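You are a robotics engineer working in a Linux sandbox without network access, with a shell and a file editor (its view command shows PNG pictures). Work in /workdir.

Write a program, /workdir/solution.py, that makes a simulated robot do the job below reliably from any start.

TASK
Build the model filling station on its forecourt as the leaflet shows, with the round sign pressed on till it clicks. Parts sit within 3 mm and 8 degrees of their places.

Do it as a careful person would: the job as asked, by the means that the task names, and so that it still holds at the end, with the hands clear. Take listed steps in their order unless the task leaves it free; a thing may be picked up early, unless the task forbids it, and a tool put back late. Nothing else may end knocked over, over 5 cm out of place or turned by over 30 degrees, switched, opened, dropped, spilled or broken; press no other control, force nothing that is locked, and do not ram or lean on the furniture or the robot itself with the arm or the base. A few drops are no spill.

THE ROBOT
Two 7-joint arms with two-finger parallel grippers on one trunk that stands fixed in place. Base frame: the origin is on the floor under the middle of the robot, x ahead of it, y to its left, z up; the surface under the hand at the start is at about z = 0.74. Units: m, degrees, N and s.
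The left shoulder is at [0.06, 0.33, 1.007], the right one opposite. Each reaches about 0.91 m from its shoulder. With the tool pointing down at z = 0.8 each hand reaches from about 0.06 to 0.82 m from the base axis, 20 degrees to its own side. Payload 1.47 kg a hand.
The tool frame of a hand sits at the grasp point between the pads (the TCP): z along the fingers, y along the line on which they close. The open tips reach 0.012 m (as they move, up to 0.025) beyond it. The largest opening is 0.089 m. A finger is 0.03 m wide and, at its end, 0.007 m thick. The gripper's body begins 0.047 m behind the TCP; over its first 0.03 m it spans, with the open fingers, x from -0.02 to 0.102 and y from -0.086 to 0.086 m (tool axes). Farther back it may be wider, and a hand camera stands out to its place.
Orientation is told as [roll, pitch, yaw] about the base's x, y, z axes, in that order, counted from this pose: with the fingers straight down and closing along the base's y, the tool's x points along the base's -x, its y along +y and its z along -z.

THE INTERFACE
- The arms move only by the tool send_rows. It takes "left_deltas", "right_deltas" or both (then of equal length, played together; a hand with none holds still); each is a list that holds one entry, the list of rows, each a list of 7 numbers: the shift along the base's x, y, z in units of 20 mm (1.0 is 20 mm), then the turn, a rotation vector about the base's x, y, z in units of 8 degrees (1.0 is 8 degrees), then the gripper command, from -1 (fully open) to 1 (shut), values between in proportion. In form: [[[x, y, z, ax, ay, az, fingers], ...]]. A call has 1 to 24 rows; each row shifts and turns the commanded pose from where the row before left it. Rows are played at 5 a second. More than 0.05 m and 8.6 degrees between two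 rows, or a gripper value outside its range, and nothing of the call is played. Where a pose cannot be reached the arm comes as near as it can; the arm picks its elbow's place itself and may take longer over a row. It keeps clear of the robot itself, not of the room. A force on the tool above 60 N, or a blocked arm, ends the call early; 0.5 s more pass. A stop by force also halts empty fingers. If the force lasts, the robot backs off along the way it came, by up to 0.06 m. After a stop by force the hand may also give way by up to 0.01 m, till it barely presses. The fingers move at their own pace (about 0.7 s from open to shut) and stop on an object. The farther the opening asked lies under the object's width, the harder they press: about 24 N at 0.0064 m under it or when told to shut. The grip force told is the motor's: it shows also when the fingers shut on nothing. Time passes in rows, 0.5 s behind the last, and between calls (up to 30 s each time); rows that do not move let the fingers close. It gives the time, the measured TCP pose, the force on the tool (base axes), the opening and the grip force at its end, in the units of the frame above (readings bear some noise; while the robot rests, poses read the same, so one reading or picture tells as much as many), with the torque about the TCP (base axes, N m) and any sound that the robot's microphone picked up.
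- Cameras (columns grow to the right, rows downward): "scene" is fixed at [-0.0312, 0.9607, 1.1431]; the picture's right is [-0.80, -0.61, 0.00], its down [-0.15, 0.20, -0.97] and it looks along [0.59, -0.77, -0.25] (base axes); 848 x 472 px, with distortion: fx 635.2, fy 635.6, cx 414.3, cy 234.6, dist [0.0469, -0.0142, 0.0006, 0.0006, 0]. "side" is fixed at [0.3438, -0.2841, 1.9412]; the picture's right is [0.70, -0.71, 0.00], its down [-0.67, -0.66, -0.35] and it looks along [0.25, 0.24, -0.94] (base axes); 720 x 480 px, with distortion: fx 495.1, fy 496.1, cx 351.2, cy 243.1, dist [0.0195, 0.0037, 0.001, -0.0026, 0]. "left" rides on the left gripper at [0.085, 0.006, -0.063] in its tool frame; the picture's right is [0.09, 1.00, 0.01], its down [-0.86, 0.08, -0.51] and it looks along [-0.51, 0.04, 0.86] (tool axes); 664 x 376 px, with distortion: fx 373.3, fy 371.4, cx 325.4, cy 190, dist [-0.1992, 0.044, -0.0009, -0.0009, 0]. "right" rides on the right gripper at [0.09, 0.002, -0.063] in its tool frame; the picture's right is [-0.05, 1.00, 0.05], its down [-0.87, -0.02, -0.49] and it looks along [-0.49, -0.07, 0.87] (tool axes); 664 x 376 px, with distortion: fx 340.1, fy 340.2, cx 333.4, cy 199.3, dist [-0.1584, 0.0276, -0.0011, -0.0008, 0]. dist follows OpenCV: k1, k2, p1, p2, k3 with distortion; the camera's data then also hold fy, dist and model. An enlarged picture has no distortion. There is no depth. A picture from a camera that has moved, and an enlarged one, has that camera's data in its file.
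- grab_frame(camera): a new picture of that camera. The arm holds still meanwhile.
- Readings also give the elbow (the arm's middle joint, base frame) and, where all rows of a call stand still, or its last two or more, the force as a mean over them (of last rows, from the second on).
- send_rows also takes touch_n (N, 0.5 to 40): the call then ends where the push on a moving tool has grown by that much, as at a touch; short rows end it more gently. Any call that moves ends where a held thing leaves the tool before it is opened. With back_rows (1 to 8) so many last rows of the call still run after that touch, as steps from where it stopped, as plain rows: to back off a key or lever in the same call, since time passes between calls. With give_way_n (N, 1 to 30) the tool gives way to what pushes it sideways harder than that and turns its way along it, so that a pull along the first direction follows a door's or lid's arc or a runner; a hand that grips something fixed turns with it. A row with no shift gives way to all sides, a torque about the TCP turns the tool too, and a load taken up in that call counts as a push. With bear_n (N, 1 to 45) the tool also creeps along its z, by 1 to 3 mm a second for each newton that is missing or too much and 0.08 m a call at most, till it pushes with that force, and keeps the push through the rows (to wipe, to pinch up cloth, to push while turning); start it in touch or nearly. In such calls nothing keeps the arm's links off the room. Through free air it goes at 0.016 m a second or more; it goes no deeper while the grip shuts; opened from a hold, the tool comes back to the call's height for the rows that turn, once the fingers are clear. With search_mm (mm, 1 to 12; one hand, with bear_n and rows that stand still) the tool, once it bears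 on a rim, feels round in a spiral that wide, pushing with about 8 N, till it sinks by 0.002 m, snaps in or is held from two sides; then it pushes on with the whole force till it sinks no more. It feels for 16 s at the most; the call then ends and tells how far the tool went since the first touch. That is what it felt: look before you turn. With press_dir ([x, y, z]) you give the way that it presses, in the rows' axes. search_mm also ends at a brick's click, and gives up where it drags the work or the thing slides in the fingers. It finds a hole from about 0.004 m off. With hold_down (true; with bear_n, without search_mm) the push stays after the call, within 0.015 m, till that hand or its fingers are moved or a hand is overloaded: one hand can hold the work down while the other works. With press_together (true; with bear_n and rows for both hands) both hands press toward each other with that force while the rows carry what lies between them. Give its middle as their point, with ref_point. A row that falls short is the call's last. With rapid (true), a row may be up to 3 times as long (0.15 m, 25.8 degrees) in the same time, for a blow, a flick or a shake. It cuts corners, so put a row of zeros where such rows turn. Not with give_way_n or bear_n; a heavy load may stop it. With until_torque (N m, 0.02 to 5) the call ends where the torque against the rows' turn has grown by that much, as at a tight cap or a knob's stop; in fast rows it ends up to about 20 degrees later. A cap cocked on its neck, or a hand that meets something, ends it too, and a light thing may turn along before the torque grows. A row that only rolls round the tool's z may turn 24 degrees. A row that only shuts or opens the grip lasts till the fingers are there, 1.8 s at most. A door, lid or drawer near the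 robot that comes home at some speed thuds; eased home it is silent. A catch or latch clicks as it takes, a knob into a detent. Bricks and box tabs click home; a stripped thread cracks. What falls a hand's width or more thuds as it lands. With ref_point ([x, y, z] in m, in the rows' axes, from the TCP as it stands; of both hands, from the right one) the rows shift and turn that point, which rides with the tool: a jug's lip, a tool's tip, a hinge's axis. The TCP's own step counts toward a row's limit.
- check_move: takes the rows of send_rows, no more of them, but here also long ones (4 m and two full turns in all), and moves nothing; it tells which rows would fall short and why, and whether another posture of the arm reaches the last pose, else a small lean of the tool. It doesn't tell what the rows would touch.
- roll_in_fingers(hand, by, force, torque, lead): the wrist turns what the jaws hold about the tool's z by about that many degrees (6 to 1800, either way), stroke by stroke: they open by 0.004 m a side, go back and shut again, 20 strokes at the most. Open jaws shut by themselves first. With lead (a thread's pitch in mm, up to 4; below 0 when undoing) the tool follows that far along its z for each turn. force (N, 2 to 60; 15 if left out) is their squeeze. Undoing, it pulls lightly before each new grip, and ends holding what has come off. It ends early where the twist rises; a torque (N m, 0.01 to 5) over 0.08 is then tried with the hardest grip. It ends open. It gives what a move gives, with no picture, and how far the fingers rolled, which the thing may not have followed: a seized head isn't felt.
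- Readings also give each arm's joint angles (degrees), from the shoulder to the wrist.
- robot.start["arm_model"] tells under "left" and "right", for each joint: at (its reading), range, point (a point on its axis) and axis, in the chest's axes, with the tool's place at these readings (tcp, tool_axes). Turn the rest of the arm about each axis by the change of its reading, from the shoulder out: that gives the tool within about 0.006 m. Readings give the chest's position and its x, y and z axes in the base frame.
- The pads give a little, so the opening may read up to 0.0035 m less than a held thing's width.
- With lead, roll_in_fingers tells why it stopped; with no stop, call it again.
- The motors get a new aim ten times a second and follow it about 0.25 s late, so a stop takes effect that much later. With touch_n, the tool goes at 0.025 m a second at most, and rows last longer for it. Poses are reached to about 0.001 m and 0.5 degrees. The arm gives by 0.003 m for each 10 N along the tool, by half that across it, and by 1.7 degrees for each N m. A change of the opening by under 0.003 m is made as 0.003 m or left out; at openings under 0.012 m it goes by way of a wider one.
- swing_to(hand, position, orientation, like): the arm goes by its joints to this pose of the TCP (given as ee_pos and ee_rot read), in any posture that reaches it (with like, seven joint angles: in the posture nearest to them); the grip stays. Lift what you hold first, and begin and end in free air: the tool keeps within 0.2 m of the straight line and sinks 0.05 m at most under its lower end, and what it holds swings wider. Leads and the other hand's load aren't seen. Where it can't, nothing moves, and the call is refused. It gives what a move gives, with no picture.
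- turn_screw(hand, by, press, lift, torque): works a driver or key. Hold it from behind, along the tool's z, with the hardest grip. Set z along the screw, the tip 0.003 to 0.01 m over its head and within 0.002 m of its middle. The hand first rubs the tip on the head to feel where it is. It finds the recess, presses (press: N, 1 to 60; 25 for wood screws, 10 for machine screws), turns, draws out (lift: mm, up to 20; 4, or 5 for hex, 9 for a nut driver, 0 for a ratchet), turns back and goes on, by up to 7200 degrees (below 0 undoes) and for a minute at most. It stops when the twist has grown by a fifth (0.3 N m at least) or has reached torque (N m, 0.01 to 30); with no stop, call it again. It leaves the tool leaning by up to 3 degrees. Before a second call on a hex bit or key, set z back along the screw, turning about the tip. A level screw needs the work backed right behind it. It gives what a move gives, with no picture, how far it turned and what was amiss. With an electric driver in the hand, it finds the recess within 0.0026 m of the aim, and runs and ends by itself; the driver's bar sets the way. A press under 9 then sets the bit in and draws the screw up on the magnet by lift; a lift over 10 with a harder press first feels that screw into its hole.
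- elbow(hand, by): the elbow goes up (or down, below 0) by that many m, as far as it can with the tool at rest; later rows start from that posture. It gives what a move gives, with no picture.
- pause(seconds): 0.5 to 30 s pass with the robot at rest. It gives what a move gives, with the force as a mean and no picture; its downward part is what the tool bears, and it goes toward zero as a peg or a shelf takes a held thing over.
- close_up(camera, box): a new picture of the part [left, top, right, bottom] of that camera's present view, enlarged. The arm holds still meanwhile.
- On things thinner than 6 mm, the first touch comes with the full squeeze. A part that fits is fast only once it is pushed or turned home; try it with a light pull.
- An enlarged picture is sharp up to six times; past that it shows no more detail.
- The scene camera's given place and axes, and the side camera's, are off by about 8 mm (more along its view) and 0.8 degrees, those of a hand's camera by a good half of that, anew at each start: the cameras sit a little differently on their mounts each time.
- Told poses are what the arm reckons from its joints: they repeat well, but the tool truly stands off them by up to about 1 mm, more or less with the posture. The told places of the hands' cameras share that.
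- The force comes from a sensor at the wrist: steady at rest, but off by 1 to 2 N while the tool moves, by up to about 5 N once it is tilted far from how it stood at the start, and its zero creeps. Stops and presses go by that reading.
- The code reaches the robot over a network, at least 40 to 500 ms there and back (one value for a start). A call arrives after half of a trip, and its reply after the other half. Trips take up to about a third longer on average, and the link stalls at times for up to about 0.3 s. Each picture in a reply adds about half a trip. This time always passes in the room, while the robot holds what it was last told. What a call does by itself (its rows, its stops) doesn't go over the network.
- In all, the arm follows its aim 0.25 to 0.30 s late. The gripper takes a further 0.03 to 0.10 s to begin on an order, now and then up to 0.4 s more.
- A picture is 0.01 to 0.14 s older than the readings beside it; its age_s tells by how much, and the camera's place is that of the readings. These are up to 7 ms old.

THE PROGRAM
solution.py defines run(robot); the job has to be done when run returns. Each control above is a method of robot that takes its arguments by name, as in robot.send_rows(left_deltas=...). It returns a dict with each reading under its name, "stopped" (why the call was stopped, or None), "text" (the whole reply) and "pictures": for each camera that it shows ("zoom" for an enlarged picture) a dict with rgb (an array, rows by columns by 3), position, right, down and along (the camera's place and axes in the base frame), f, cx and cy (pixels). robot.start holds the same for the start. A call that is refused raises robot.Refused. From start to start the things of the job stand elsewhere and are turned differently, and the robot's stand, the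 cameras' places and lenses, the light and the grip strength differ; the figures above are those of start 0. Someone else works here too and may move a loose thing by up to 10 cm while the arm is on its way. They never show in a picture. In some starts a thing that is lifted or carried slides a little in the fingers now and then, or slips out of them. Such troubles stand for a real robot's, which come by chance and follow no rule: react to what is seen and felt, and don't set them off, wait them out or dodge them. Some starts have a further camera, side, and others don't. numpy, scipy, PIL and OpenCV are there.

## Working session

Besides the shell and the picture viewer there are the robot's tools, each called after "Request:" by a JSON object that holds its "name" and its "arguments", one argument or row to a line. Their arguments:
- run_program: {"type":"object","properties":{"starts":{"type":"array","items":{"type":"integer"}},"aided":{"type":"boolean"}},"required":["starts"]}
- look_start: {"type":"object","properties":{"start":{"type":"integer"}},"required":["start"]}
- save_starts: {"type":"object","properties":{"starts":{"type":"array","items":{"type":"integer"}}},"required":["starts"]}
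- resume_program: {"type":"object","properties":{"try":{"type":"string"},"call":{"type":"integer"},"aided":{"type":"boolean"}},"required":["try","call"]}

Start 0 reads:
time_s: 0.0
left_ee_pos: [0.4616, 0.6545, 1.0414]
left_ee_rot: [0.0, 0.0, 0.0]
left_force: [0.0, 0.0, 0.0]
left_ft_torque: [0.0, 0.0, 0.0]
left_grip_width: 0.0889
left_finger_force: 0.2
left_joint angles: [-12.9, 8.1, -28.3, 95.9, 4.0, 76.9, 138.2]
left_elbow: [0.14, 0.374, 1.2898]
right_ee_pos: [0.4627, -0.232, 1.0472]
right_ee_rot: [0.0, 0.0, 0.0]
right_force: [0.0, 0.0, 0.0]
right_ft_torque: [0.0, 0.0, 0.0]
right_grip_width: 0.0889
right_finger_force: 0.0
right_joint angles: [91.8, -33.9, -60.9, 115.3, -29.3, 83.7, -140.8]
right_elbow: [0.1099, -0.4712, 1.265]
chest position: [0.0001, -0.0001, 1.007]
chest axes: [[1.0, -0.0001, 0.0], [0.0001, 1.0, 0.0], [0.0, 0.0, 1.0]]
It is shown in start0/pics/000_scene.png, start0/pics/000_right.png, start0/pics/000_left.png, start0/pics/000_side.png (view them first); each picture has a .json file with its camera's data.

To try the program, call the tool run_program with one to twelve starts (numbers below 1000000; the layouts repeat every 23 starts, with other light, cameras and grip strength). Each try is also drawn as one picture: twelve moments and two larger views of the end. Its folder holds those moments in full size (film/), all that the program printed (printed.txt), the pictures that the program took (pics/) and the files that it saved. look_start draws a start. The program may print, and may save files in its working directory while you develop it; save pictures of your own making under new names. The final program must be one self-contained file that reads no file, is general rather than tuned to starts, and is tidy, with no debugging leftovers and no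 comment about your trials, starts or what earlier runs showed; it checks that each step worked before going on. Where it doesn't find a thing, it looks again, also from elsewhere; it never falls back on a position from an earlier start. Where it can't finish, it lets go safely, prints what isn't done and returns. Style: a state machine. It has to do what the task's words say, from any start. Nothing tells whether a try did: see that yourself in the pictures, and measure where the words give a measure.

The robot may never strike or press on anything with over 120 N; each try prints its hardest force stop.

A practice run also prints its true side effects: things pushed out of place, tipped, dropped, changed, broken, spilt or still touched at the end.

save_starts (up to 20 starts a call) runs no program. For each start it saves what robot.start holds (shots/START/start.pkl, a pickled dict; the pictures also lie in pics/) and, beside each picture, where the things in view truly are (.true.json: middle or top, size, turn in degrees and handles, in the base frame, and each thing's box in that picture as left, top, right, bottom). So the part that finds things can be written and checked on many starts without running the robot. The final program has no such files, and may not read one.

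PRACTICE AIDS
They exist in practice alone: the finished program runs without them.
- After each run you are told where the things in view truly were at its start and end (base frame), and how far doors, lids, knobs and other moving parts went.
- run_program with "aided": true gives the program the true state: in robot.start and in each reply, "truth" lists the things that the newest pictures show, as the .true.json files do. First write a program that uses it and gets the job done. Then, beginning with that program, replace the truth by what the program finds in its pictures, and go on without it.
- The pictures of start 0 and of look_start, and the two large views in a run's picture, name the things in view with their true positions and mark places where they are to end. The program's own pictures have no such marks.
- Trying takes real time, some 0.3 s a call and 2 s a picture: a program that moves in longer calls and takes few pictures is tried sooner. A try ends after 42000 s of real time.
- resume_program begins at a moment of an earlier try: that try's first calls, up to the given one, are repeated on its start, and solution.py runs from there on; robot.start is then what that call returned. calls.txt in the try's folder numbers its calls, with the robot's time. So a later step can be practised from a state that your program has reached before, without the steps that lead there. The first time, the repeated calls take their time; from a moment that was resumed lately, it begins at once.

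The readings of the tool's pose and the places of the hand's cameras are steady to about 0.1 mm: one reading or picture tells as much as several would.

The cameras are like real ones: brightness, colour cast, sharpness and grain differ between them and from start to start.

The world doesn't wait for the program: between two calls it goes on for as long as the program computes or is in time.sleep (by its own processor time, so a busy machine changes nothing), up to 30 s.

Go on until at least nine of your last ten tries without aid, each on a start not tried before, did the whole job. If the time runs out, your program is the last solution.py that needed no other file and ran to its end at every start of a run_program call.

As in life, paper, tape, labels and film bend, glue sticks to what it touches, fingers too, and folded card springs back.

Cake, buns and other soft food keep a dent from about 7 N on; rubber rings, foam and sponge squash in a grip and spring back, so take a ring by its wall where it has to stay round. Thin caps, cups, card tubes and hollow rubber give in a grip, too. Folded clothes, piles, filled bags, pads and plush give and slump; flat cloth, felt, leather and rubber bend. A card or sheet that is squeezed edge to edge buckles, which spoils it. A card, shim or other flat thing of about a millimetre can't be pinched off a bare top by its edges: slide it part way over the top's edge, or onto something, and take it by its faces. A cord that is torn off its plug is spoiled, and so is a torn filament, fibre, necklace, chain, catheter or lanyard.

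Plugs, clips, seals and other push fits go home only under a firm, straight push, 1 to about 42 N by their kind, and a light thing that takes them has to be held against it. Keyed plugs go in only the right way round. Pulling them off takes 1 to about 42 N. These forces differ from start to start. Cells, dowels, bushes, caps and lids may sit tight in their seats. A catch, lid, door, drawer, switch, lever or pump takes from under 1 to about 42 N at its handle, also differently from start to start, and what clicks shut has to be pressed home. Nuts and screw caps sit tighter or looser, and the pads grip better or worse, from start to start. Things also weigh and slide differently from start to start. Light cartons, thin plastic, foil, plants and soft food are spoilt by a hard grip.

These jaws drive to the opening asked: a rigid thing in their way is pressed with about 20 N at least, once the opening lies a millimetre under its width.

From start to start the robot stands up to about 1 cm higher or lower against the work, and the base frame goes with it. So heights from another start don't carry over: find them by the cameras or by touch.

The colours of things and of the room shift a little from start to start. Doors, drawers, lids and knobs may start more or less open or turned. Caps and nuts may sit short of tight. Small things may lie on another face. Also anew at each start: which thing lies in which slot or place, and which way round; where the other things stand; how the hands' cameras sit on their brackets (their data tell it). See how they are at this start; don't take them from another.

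```bash
cd /workdir; ls -laR . | head -50; cat start0/pics/*.json; nproc; python3 -c "import cv2, numpy, scipy; print(cv2.__version__, numpy.__version__, scipy.__version__)"
```

```text
.:
total 16
drwxr-xr-x  4 agent agent 4096 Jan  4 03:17 .
drwxr-xr-x 22 root  root  4096 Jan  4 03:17 ..
drwxr-xr-x  2 agent agent 4096 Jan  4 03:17 pics
drwxr-xr-x  3 agent agent 4096 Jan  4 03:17 start0

./pics:
total 8
drwxr-xr-x 2 agent agent 4096 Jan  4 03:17 .
drwxr-xr-x 4 agent agent 4096 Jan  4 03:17 ..

./start0:
total 12
drwxr-xr-x 3 agent agent 4096 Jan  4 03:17 .
drwxr-xr-x 4 agent agent 4096 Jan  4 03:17 ..
drwxr-xr-x 2 agent agent 4096 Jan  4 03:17 pics

./start0/pics:
total 1892
drwxr-xr-x 2 agent agent   4096 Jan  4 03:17 .
drwxr-xr-x 3 agent agent   4096 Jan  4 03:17 ..
-rw-r--r-- 1 agent agent    276 Jan  1  1970 000_left.json
-rw-r--r-- 1 agent agent 376283 Jan  1  1970 000_left.png
-rw-r--r-- 1 agent agent    279 Jan  1  1970 000_right.json
-rw-r--r-- 1 agent agent 392913 Jan  1  1970 000_right.png
-rw-r--r-- 1 agent agent    278 Jan  1  1970 000_scene.json
-rw-r--r-- 1 agent agent 558297 Jan  1  1970 000_scene.png
-rw-r--r-- 1 agent agent    275 Jan  1  1970 000_side.json
-rw-r--r-- 1 agent agent 579700 Jan  1  1970 000_side.png
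{"position": [0.3774, 0.6603, 1.1033], "right": [-0.086, 0.9963, -0.0066], "down": [0.8585, 0.0774, 0.5071], "along": [0.5057, 0.038, -0.8619], "f": 373.3, "cx": 325.4, "cy": 190.0, "fy": 371.4, "dist": [-0.1992, 0.044, -0.0009, -0.0009, 0], "model": "radial", "age_s": 0.034}{"position": [0.3731, -0.231, 1.1099], "right": [0.0514, 0.9975, -0.0484], "down": [0.8721, -0.0212, 0.4889], "along": [0.4867, -0.0674, -0.871], "f": 340.1, "cx": 333.4, "cy": 199.3, "fy": 340.2, "dist": [-0.1584, 0.0276, -0.0011, -0.0008, 0], "model": "radial", "age_s": 0.053}{"position": [-0.0312, 0.9607, 1.1431], "right": [-0.7957, -0.6057, 0.0], "down": [-0.1516, 0.1991, -0.9682], "along": [0.5864, -0.7704, -0.2502], "f": 635.2, "cx": 414.3, "cy": 234.6, "fy": 635.6, "dist": [0.0469, -0.0142, 0.0006, 0.0006, 0], "model": "radial", "age_s": 0.074}{"position": [0.3438, -0.2841, 1.9412], "right": [0.7006, -0.7136, 0.0], "down": [-0.6686, -0.6565, -0.3492], "along": [0.2492, 0.2447, -0.937], "f": 495.1, "cx": 351.2, "cy": 243.1, "fy": 496.1, "dist": [0.0195, 0.0037, 0.001, -0.0026, 0], "model": "radial", "age_s": 0.069}2
4.12.0 2.3.5 1.16.1
```

View /workdir/start0/pics/000_scene.png

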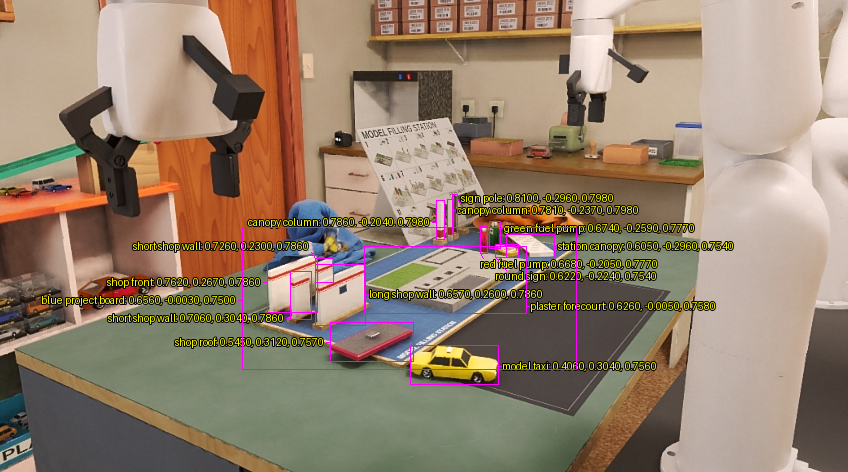

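View /workdir/start0/pics/000_right.png

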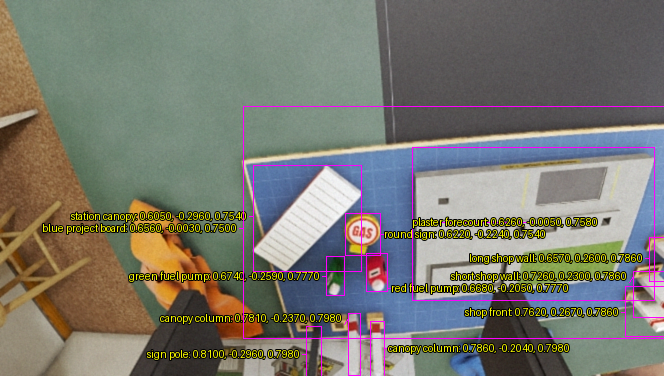

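View /workdir/start0/pics/000_left.png

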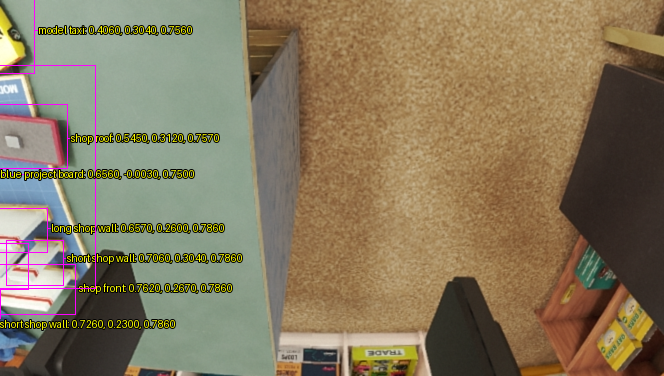

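View /workdir/start0/pics/000_side.png

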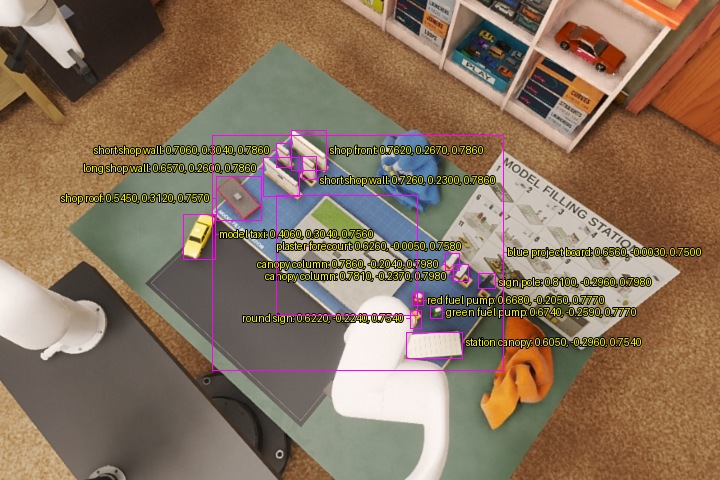

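Request:
{"name": "save_starts", "arguments": {
  "starts": [0,1,2,3,4,5,6,7,8,9,10,11]
}}

```text
shots/0: start.pkl, pics/000_scene.true.json, pics/000_right.true.json, pics/000_left.true.json, pics/000_side.true.json
shots/1: start.pkl, pics/000_scene.true.json, pics/000_right.true.json, pics/000_left.true.json, pics/000_side.true.json
shots/2: start.pkl, pics/000_scene.true.json, pics/000_right.true.json, pics/000_left.true.json, pics/000_side.true.json
shots/3: start.pkl, pics/000_scene.true.json, pics/000_right.true.json, pics/000_left.true.json, pics/000_side.true.json
shots/4: start.pkl, pics/000_scene.true.json, pics/000_right.true.json, pics/000_left.true.json, pics/000_side.true.json
shots/5: start.pkl, pics/000_scene.true.json, pics/000_right.true.json, pics/000_left.true.json, pics/000_side.true.json
shots/6: start.pkl, pics/000_scene.true.json, pics/000_right.true.json, pics/000_left.true.json, pics/000_side.true.json
shots/7: start.pkl, pics/000_scene.true.json, pics/000_right.true.json, pics/000_left.true.json, pics/000_side.true.json
shots/8: start.pkl, pics/000_scene.true.json, pics/000_right.true.json, pics/000_left.true.json, pics/000_side.true.json
shots/9: start.pkl, pics/000_scene.true.json, pics/000_right.true.json, pics/000_left.true.json, pics/000_side.true.json
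shots/10: start.pkl, pics/000_scene.true.json, pics/000_right.true.json, pics/000_left.true.json, pics/000_side.true.json
shots/11: start.pkl, pics/000_scene.true.json, pics/000_right.true.json, pics/000_left.true.json, pics/000_side.true.json
```

```bash
cd /workdir; ls -R shots/0; cat shots/0/pics/000_scene.true.json; echo; python3 -c "
import pickle
d=pickle.load(open('shots/0/start.pkl','rb'))
for k,v in d.items():
    if k=='pictures':
        for c,p in v.items():
            print(c,{kk:(vv if kk!='rgb' else vv.shape) for kk,vv in p.items()})
    else: print(k,':',v)
"
```

```text
shots/0:
pics
start.pkl

shots/0/pics:
000_left.json
000_left.png
000_left.true.json
000_right.json
000_right.png
000_right.true.json
000_scene.json
000_scene.png
000_scene.true.json
000_side.json
000_side.png
000_side.true.json
{"time_s": 0.0, "things": [{"name": "shop front", "centre": [0.762, 0.267, 0.786], "size": [0.11, 0.008, 0.076], "yaw": 94.0, "tilt": 0, "foot_top_z": [0.748, 0.824], "box": [267, 255, 317, 312]}, {"name": "long shop wall", "centre": [0.657, 0.26, 0.786], "size": [0.11, 0.008, 0.076], "yaw": -86.0, "tilt": 0, "foot_top_z": [0.748, 0.824], "box": [315, 264, 365, 325]}, {"name": "short shop wall", "centre": [0.706, 0.304, 0.786], "size": [0.01, 0.035, 0.076], "yaw": -176.0, "tilt": 0, "foot_top_z": [0.748, 0.824], "box": [290, 271, 311, 319]}, {"name": "short shop wall", "centre": [0.726, 0.23, 0.786], "size": [0.01, 0.035, 0.076], "yaw": -177.0, "tilt": 0, "foot_top_z": [0.748, 0.824], "box": [315, 258, 333, 282]}, {"name": "shop roof", "centre": [0.545, 0.312, 0.757], "size": [0.118, 0.057, 0.019], "yaw": 87.0, "tilt": 0, "foot_top_z": [0.748, 0.767], "box": [330, 322, 413, 361]}, {"name": "red fuel pump", "centre": [0.668, -0.205, 0.777], "size": [0.02, 0.014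, 0.059], "yaw": 118.0, "tilt": 0, "foot_top_z": [0.748, 0.806], "box": [480, 226, 487, 253]}, {"name": "green fuel pump", "centre": [0.674, -0.259, 0.777], "size": [0.02, 0.014, 0.059], "yaw": -28.0, "tilt": 0, "foot_top_z": [0.748, 0.806], "box": [489, 221, 500, 248]}, {"name": "canopy column", "centre": [0.786, -0.204, 0.798], "size": [0.012, 0.012, 0.101], "yaw": 90.0, "tilt": 0, "foot_top_z": [0.748, 0.849], "box": [436, 200, 444, 239]}, {"name": "canopy column", "centre": [0.781, -0.237, 0.798], "size": [0.012, 0.012, 0.101], "yaw": 16.0, "tilt": 0, "foot_top_z": [0.748, 0.849], "box": [447, 199, 453, 241]}, {"name": "station canopy", "centre": [0.605, -0.296, 0.754], "size": [0.156, 0.054, 0.012], "yaw": 138.0, "tilt": 0, "foot_top_z": [0.748, 0.76], "box": [506, 234, 554, 257]}, {"name": "sign pole", "centre": [0.81, -0.296, 0.798], "size": [0.012, 0.008, 0.1], "yaw": 96.0, "tilt": 0, "foot_top_z": [0.748, 0.848], "box": [452, 194, 457, 233]}, {"name": "model taxi", "centre": [0.406, 0.304, 0.756], "size": [0.113, 0.042, 0.033], "yaw": -155.0, "tilt": 0, "foot_top_z": [0.74, 0.773], "box": [410, 345, 498, 384]}, {"name": "round sign", "centre": [0.622, -0.224, 0.754], "size": [0.044, 0.014, 0.053], "yaw": -103.0, "tilt": 93, "foot_top_z": [0.746, 0.762], "box": [495, 244, 518, 257]}, {"name": "plaster forecourt", "centre": [0.626, -0.005, 0.758], "size": [0.3, 0.19, 0.02], "yaw": -86.0, "tilt": 0, "foot_top_z": [0.748, 0.768], "box": [364, 246, 526, 313]}, {"name": "blue project board", "centre": [0.656, -0.003, 0.75], "size": [0.7, 0.32, 0.02], "yaw": -86.0, "tilt": 0, "foot_top_z": [0.74, 0.76], "box": [242, 227, 576, 369]}]}
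stopped : None
text : time_s: 0.0
left_ee_pos: [0.4616, 0.6545, 1.0414]
left_ee_rot: [0.0, 0.0, 0.0]
left_force: [0.0, 0.0, 0.0]
left_ft_torque: [0.0, 0.0, 0.0]
left_grip_width: 0.0889
left_finger_force: 0.2
left_joint angles: [-12.9, 8.1, -28.3, 95.9, 4.0, 76.9, 138.2]
left_elbow: [0.14, 0.374, 1.2898]
right_ee_pos: [0.4627, -0.232, 1.0472]
right_ee_rot: [0.0, 0.0, 0.0]
right_force: [0.0, 0.0, 0.0]
right_ft_torque: [0.0, 0.0, 0.0]
right_grip_width: 0.0889
right_finger_force: 0.0
right_joint angles: [91.8, -33.9, -60.9, 115.3, -29.3, 83.7, -140.8]
right_elbow: [0.1099, -0.4712, 1.265]
chest position: [0.0001, -0.0001, 1.007]
chest axes: [[1.0, -0.0001, 0.0], [0.0001, 1.0, 0.0], [0.0, 0.0, 1.0]]
time_s : 0.0
left_ee_pos : [0.4616, 0.6545, 1.0414]
left_ee_rot : [0.0, 0.0, 0.0]
left_force : [0.0, 0.0, 0.0]
left_ft_torque : [0.0, 0.0, 0.0]
left_grip_width : 0.0889
left_finger_force : 0.2
left_joint angles : [-12.9, 8.1, -28.3, 95.9, 4.0, 76.9, 138.2]
left_elbow : [0.14, 0.374, 1.2898]
right_ee_pos : [0.4627, -0.232, 1.0472]
right_ee_rot : [0.0, 0.0, 0.0]
right_force : [0.0, 0.0, 0.0]
right_ft_torque : [0.0, 0.0, 0.0]
right_grip_width : 0.0889
right_finger_force : 0.0
right_joint angles : [91.8, -33.9, -60.9, 115.3, -29.3, 83.7, -140.8]
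right_elbow : [0.1099, -0.4712, 1.265]
chest position : [0.0001, -0.0001, 1.007]
chest axes : [[1.0, -0.0001, 0.0], [0.0001, 1.0, 0.0], [0.0, 0.0, 1.0]]
scene {'position': array([-0.0312,  0.9607,  1.1431]), 'right': array([-0.7957, -0.6057,  0.    ]), 'down': array([-0.1516,  0.1991, -0.9682]), 'along': array([ 0.5864, -0.7704, -0.2502]), 'f': 635.2, 'cx': 414.3, 'cy': 234.6, 'fy': 635.6, 'dist': array([ 0.0469, -0.0142,  0.0006,  0.0006,  0.    ]), 'model': 'radial', 'age_s': 0.074, 'rgb': (472, 848, 3)}
right {'position': array([ 0.3731, -0.231 ,  1.1099]), 'right': array([ 0.0514,  0.9975, -0.0484]), 'down': array([ 0.8721, -0.0212,  0.4889]), 'along': array([ 0.4867, -0.0674, -0.871 ]), 'f': 340.1, 'cx': 333.4, 'cy': 199.3, 'fy': 340.2, 'dist': array([-0.1584,  0.0276, -0.0011, -0.0008,  0.    ]), 'model': 'radial', 'age_s': 0.053, 'rgb': (376, 664, 3)}
left {'position': array([0.3774, 0.6603, 1.1033]), 'right': array([-0.086 ,  0.9963, -0.0066]), 'down': array([0.8585, 0.0774, 0.5071]), 'along': array([ 0.5057,  0.038 , -0.8619]), 'f': 373.3, 'cx': 325.4, 'cy': 190.0, 'fy': 371.4, 'dist': array([-0.1992,  0.044 , -0.0009, -0.0009,  0.    ]), 'model': 'radial', 'age_s': 0.034, 'rgb': (376, 664, 3)}
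side {'position': array([ 0.3438, -0.2841,  1.9412]), 'right': array([ 0.7006, -0.7136,  0.    ]), 'down': array([-0.6686, -0.6565, -0.3492]), 'along': array([ 0.2492,  0.2447, -0.937 ]), 'f': 495.1, 'cx': 351.2, 'cy': 243.1, 'fy': 496.1, 'dist': array([ 0.0195,  0.0037,  0.001 , -0.0026,  0.    ]), 'model': 'radial', 'age_s': 0.069, 'rgb': (480, 720, 3)}
arm_model : {'left': {'at': [-12.87, 8.14, -28.29, 95.91, 3.96, 76.94, 138.19], 'range': [[-175.0, 175.0], [-116.0, 118.0], [-175.0, 175.0], [-3.0, 181.0], [-175.0, 175.0], [-95.0, 178.0], [-175.0, 175.0]], 'point': [[0.06, 0.33, 0.0], [0.06, 0.33, 0.0], [0.1005, 0.3392, 0.29], [0.1395, 0.3737, 0.2835], [0.4048, 0.6038, 0.2814], [0.4048, 0.6038, 0.2814], [0.4614, 0.6545, 0.1844]], 'axis': [[0.0, 0.0, -1.0], [-0.2228, 0.9749, 0.0], [-0.1381, -0.0316, -0.9899], [-0.6536, 0.7539, 0.0671], [-0.726, -0.6495, 0.2261], [-0.6668, 0.7452, 0.0], [0.0, 0.0001, 1.0]], 'slides': [False, False, False, False, False, False, False], 'tcp': [0.4614, 0.6545, 0.0346], 'tool_axes': [[-1.0, -0.0002, 0.0], [-0.0002, 1.0, -0.0001], [0.0, -0.0001, -1.0]]}, 'right': {'at': [91.83, -33.88, -60.86, 115.33, -29.33, 83.69, -140.76], 'range': [[-175.0, 175.0], [-116.0, 118.0], [-175.0, 175.0], [-3.0, 181.0], [-175.0, 175.0], [-95.0, 178.0], [-175.0, 175.0]], 'point': [[0.06, -0.33, 0.0], [0.06, -0.33, 0.0], [0.0652, -0.4933, 0.2432], [0.1104, -0.4706, 0.2575], [0.4038, -0.2799, 0.287], [0.4038, -0.2799, 0.287], [0.4626, -0.2318, 0.19]], 'axis': [[0.0, 0.0, 1.0], [-0.9995, -0.0319, 0.0], [0.0178, -0.5572, 0.8302], [-0.5099, 0.7092, 0.4869], [0.7697, 0.6288, -0.1099], [-0.6327, 0.7744, 0.0], [0.0, 0.0, -1.0]], 'slides': [False, False, False, False, False, False, False], 'tcp': [0.4626, -0.2318, 0.0402], 'tool_axes': [[-1.0, 0.0, 0.0], [0.0, 1.0, 0.0],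 [0.0, 0.0, -1.0]]}}
```

Request:
{"name": "save_starts", "arguments": {
  "starts": [12,13,14,15,16,17,18,19,20,21,22]
}}

```text
shots/12: start.pkl, pics/000_scene.true.json, pics/000_right.true.json, pics/000_left.true.json, pics/000_side.true.json
shots/13: start.pkl, pics/000_scene.true.json, pics/000_right.true.json, pics/000_left.true.json, pics/000_side.true.json
shots/14: start.pkl, pics/000_scene.true.json, pics/000_right.true.json, pics/000_left.true.json, pics/000_side.true.json
shots/15: start.pkl, pics/000_scene.true.json, pics/000_right.true.json, pics/000_left.true.json, pics/000_side.true.json
shots/16: start.pkl, pics/000_scene.true.json, pics/000_right.true.json, pics/000_left.true.json, pics/000_side.true.json
shots/17: start.pkl, pics/000_scene.true.json, pics/000_right.true.json, pics/000_left.true.json, pics/000_side.true.json
shots/18: start.pkl, pics/000_scene.true.json, pics/000_right.true.json, pics/000_left.true.json, pics/000_side.true.json
shots/19: start.pkl, pics/000_scene.true.json, pics/000_right.true.json, pics/000_left.true.json, pics/000_side.true.json
shots/20: start.pkl, pics/000_scene.true.json, pics/000_right.true.json, pics/000_left.true.json, pics/000_side.true.json
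shots/21: start.pkl, pics/000_scene.true.json, pics/000_right.true.json, pics/000_left.true.json, pics/000_side.true.json
shots/22: start.pkl, pics/000_scene.true.json, pics/000_right.true.json, pics/000_left.true.json, pics/000_side.true.json
```

```bash
cd /workdir; cat > /tmp/lst.py <<'E'
import json,glob,pickle
for s in range(23):
    d=pickle.load(open(f'shots/{s}/start.pkl','rb'))
    T={}
    for f in glob.glob(f'shots/{s}/pics/*.true.json'):
        for t in json.load(open(f))['things']:
            T[(t['name'],tuple(t['centre']))]=t
    print('== start',s,list(d['pictures']),d['left_ee_pos'],d['right_ee_pos'],d['left_ee_rot'],d['right_ee_rot'], d['pictures']['scene']['position'])
    if s<7:
      for k,t in sorted(T.items()):
        print('   ',t['name'],t['centre'],t['size'],t['yaw'],t['tilt'],t['foot_top_z'],{k:v for k,v in t.items() if k not in('name','centre','size','yaw','tilt','foot_top_z','box')})
E
python3 /tmp/lst.py
```

```text
== start 0 ['scene', 'right', 'left', 'side'] [0.4616, 0.6545, 1.0414] [0.4627, -0.232, 1.0472] [0.0, 0.0, 0.0] [0.0, 0.0, 0.0] [-0.0312  0.9607  1.1431]
    blue project board [0.656, -0.003, 0.75] [0.7, 0.32, 0.02] -86.0 0 [0.74, 0.76] {}
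    canopy column [0.781, -0.237, 0.798] [0.012, 0.012, 0.101] 16.0 0 [0.748, 0.849] {}
    canopy column [0.786, -0.204, 0.798] [0.012, 0.012, 0.101] 90.0 0 [0.748, 0.849] {}
    green fuel pump [0.674, -0.259, 0.777] [0.02, 0.014, 0.059] -28.0 0 [0.748, 0.806] {}
    long shop wall [0.657, 0.26, 0.786] [0.11, 0.008, 0.076] -86.0 0 [0.748, 0.824] {}
    model taxi [0.406, 0.304, 0.756] [0.113, 0.042, 0.033] -155.0 0 [0.74, 0.773] {}
    plaster forecourt [0.626, -0.005, 0.758] [0.3, 0.19, 0.02] -86.0 0 [0.748, 0.768] {}
    red fuel pump [0.668, -0.205, 0.777] [0.02, 0.014, 0.059] 118.0 0 [0.748, 0.806] {}
    round sign [0.622, -0.224, 0.754] [0.044, 0.014, 0.053] -103.0 93 [0.746, 0.762] {}
    shop front [0.762, 0.267, 0.786] [0.11, 0.008, 0.076] 94.0 0 [0.748, 0.824] {}
    shop roof [0.545, 0.312, 0.757] [0.118, 0.057, 0.019] 87.0 0 [0.748, 0.767] {}
    short shop wall [0.706, 0.304, 0.786] [0.01, 0.035, 0.076] -176.0 0 [0.748, 0.824] {}
    short shop wall [0.726, 0.23, 0.786] [0.01, 0.035, 0.076] -177.0 0 [0.748, 0.824] {}
    sign pole [0.81, -0.296, 0.798] [0.012, 0.008, 0.1] 96.0 0 [0.748, 0.848] {}
    station canopy [0.605, -0.296, 0.754] [0.156, 0.054, 0.012] 138.0 0 [0.748, 0.76] {}
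== start 1 ['scene', 'right', 'left', 'side'] [0.4452, 0.6737, 0.9758] [0.4509, -0.235, 1.0486] [0.0, 0.0, -0.1] [0.0, 0.0, 0.0] [ 0.6342 -0.9744  1.2131]
    canopy column [0.842, -0.212, 0.808] [0.012, 0.012, 0.101] -84.0 0 [0.757, 0.858] {}
    canopy column [0.844, -0.185, 0.808] [0.012, 0.012, 0.101] -101.0 0 [0.757, 0.858] {}
    green fuel pump [0.747, -0.217, 0.787] [0.02, 0.014, 0.059] -78.0 0 [0.757, 0.816] {}
    long shop wall [0.672, 0.297, 0.795] [0.11, 0.008, 0.076] -82.0 0 [0.757, 0.833] {}
    model taxi [0.545, 0.316, 0.774] [0.113, 0.042, 0.033] -3.0 0 [0.757, 0.791] {}
    plaster forecourt [0.661, 0.03, 0.767] [0.3, 0.19, 0.02] -82.0 0 [0.757, 0.777] {}
    red fuel pump [0.734, -0.154, 0.787] [0.02, 0.014, 0.059] 33.0 0 [0.757, 0.816] {}
    round sign [0.725, -0.269, 0.764] [0.044, 0.014, 0.053] -92.0 93 [0.755, 0.772] {}
    shop front [0.776, 0.312, 0.795] [0.11, 0.008, 0.076] -82.0 0 [0.757, 0.833] {}
    shop roof [0.495, 0.005, 0.761] [0.118, 0.057, 0.019] 83.0 6 [0.748, 0.773] {}
    short shop wall [0.701, 0.269, 0.795] [0.01, 0.035, 0.076] -178.0 0 [0.757, 0.833] {}
    short shop wall [0.74, 0.332, 0.795] [0.01, 0.035, 0.076] 178.0 0 [0.757, 0.833] {}
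    sign pole [0.833, -0.252, 0.807] [0.012, 0.008, 0.1] -97.0 0 [0.757, 0.857] {}
    station canopy [0.588, -0.219, 0.763] [0.156, 0.054, 0.012] 125.0 0 [0.757, 0.769] {}
== start 2 ['scene', 'right', 'left', 'side'] [0.4274, 0.1765, 1.0532] [0.4519, -0.2836, 0.9907] [0.0, 0.1, 0.1] [0.0, 0.0, 0.1] [0.054  1.1401 1.3141]
    blue project board [0.682, -0.001, 0.753] [0.7, 0.32, 0.02] -98.0 0 [0.743, 0.763] {}
    canopy column [0.733, -0.281, 0.801] [0.012, 0.012, 0.101] 92.0 0 [0.751, 0.852] {}
    canopy column [0.768, -0.196, 0.801] [0.012, 0.012, 0.101] -117.0 0 [0.751, 0.852] {}
    green fuel pump [0.663, -0.235, 0.78] [0.02, 0.014, 0.059] -177.0 0 [0.751, 0.81] {}
    long shop wall [0.739, 0.256, 0.789] [0.11, 0.008, 0.076] 82.0 0 [0.751, 0.827] {}
    model taxi [0.58, 0.331, 0.768] [0.113, 0.042, 0.033] 44.0 0 [0.751, 0.784] {}
    plaster forecourt [0.653, 0.003, 0.761] [0.3, 0.19, 0.02] -98.0 0 [0.751, 0.771] {}
    red fuel pump [0.647, -0.265, 0.78] [0.02, 0.014, 0.059] 63.0 0 [0.751, 0.81] {}
    round sign [0.61, -0.299, 0.757] [0.044, 0.014, 0.053] -158.0 93 [0.749, 0.766] {}
    shop front [0.843, 0.241, 0.789] [0.11, 0.008, 0.076] 82.0 0 [0.751, 0.827] {}
    shop roof [0.664, 0.282, 0.76] [0.118, 0.057, 0.019] 89.0 0 [0.751, 0.77] {}
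    short shop wall [0.759, 0.209, 0.789] [0.01, 0.035, 0.076] 162.0 0 [0.751, 0.827] {}
    short shop wall [0.796, 0.288, 0.789] [0.01, 0.035, 0.076] 172.0 0 [0.751, 0.827] {}
    sign pole [0.73, -0.333, 0.801] [0.012, 0.008, 0.1] 93.0 0 [0.751, 0.851] {}
    station canopy [0.466, -0.241, 0.755] [0.156, 0.054, 0.012] -153.0 5 [0.743, 0.768] {}
== start 3 ['scene', 'right', 'left', 'side'] [0.334, 0.6224, 1.0378] [0.3686, -0.133, 1.0794] [0.1, -0.1, -0.1] [0.0, -0.1, -0.1] [ 0.5636 -0.8657  1.3166]
    canopy column [0.792, -0.121, 0.8] [0.012, 0.012, 0.101] -16.0 0 [0.75, 0.851] {}
    canopy column [0.797, -0.147, 0.8] [0.012, 0.012, 0.101] 97.0 0 [0.75, 0.851] {}
    green fuel pump [0.7, -0.094, 0.779] [0.02, 0.014, 0.059] -99.0 0 [0.75, 0.809] {}
    long shop wall [0.674, 0.355, 0.788] [0.11, 0.008, 0.076] -85.0 0 [0.75, 0.826] {}
    model taxi [0.474, 0.333, 0.762] [0.113, 0.042, 0.033] 51.0 7 [0.739, 0.786] {}
    red fuel pump [0.721, -0.193, 0.779] [0.02, 0.014, 0.059] -86.0 0 [0.75, 0.809] {}
    round sign [0.661, -0.127, 0.756] [0.044, 0.014, 0.053] 2.0 93 [0.748, 0.764] {}
    shop front [0.779, 0.364, 0.788] [0.11, 0.008, 0.076] -85.0 0 [0.75, 0.826] {}
    shop roof [0.611, 0.343, 0.759] [0.118, 0.057, 0.019] -98.0 0 [0.75, 0.769] {}
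    short shop wall [0.7, 0.398, 0.788] [0.01, 0.035, 0.076] 177.0 0 [0.75, 0.826] {}
    short shop wall [0.705, 0.307, 0.788] [0.01, 0.035, 0.076] 174.0 0 [0.75, 0.826] {}
    sign pole [0.83, -0.194, 0.8] [0.012, 0.008, 0.1] 106.0 0 [0.75, 0.85] {}
    station canopy [0.631, -0.252, 0.756] [0.156, 0.054, 0.012] -52.0 0 [0.75, 0.762] {}
== start 4 ['scene', 'right', 'left', 'side'] [0.4107, 0.2135, 1.09] [0.3698, -0.1293, 1.0777] [0.0, 0.1, 0.0] [0.0, 0.0, 0.0] [1.4493 1.0322 1.3337]
    canopy column [0.596, 0.26, 0.792] [0.012, 0.012, 0.101] -166.0 0 [0.741, 0.842] {}
    canopy column [0.624, 0.227, 0.792] [0.012, 0.012, 0.101] -14.0 0 [0.741, 0.842] {}Traceback (most recent call last):
  File "/tmp/lst.py", line 11, in <module>
    print('   ',t['name'],t['centre'],t['size'],t['yaw'],t['tilt'],t['foot_top_z'],{k:v for k,v in t.items() if k not in('name','centre','size','yaw','tilt','foot_top_z','box')})
                                      ~^^^^^^^^
KeyError: 'size'
```

```bash
cd /workdir; mkdir -p tmp; python3 -c "
import cv2,numpy as np
for k in range(2):
    ims=[cv2.resize(cv2.imread(f'shots/{s}/pics/000_side.png'),(540,360),interpolation=cv2.INTER_AREA) for s in range(12*k,min(23,12*k+12))]
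    while len(ims)<12: ims.append(ims[0]*0)
    cv2.imwrite(f'tmp/side{k}.png',np.vstack([np.hstack(ims[i*3:i*3+3]) for i in range(4)]))
    ims=[cv2.resize(cv2.imread(f'shots/{s}/pics/000_scene.png'),(600,334),interpolation=cv2.INTER_AREA) for s in range(12*k,min(23,12*k+12))]
    while len(ims)<12: ims.append(ims[0]*0)
    cv2.imwrite(f'tmp/scene{k}.png',np.vstack([np.hstack(ims[i*3:i*3+3]) for i in range(4)]))
"
```

```text
(no output)
```

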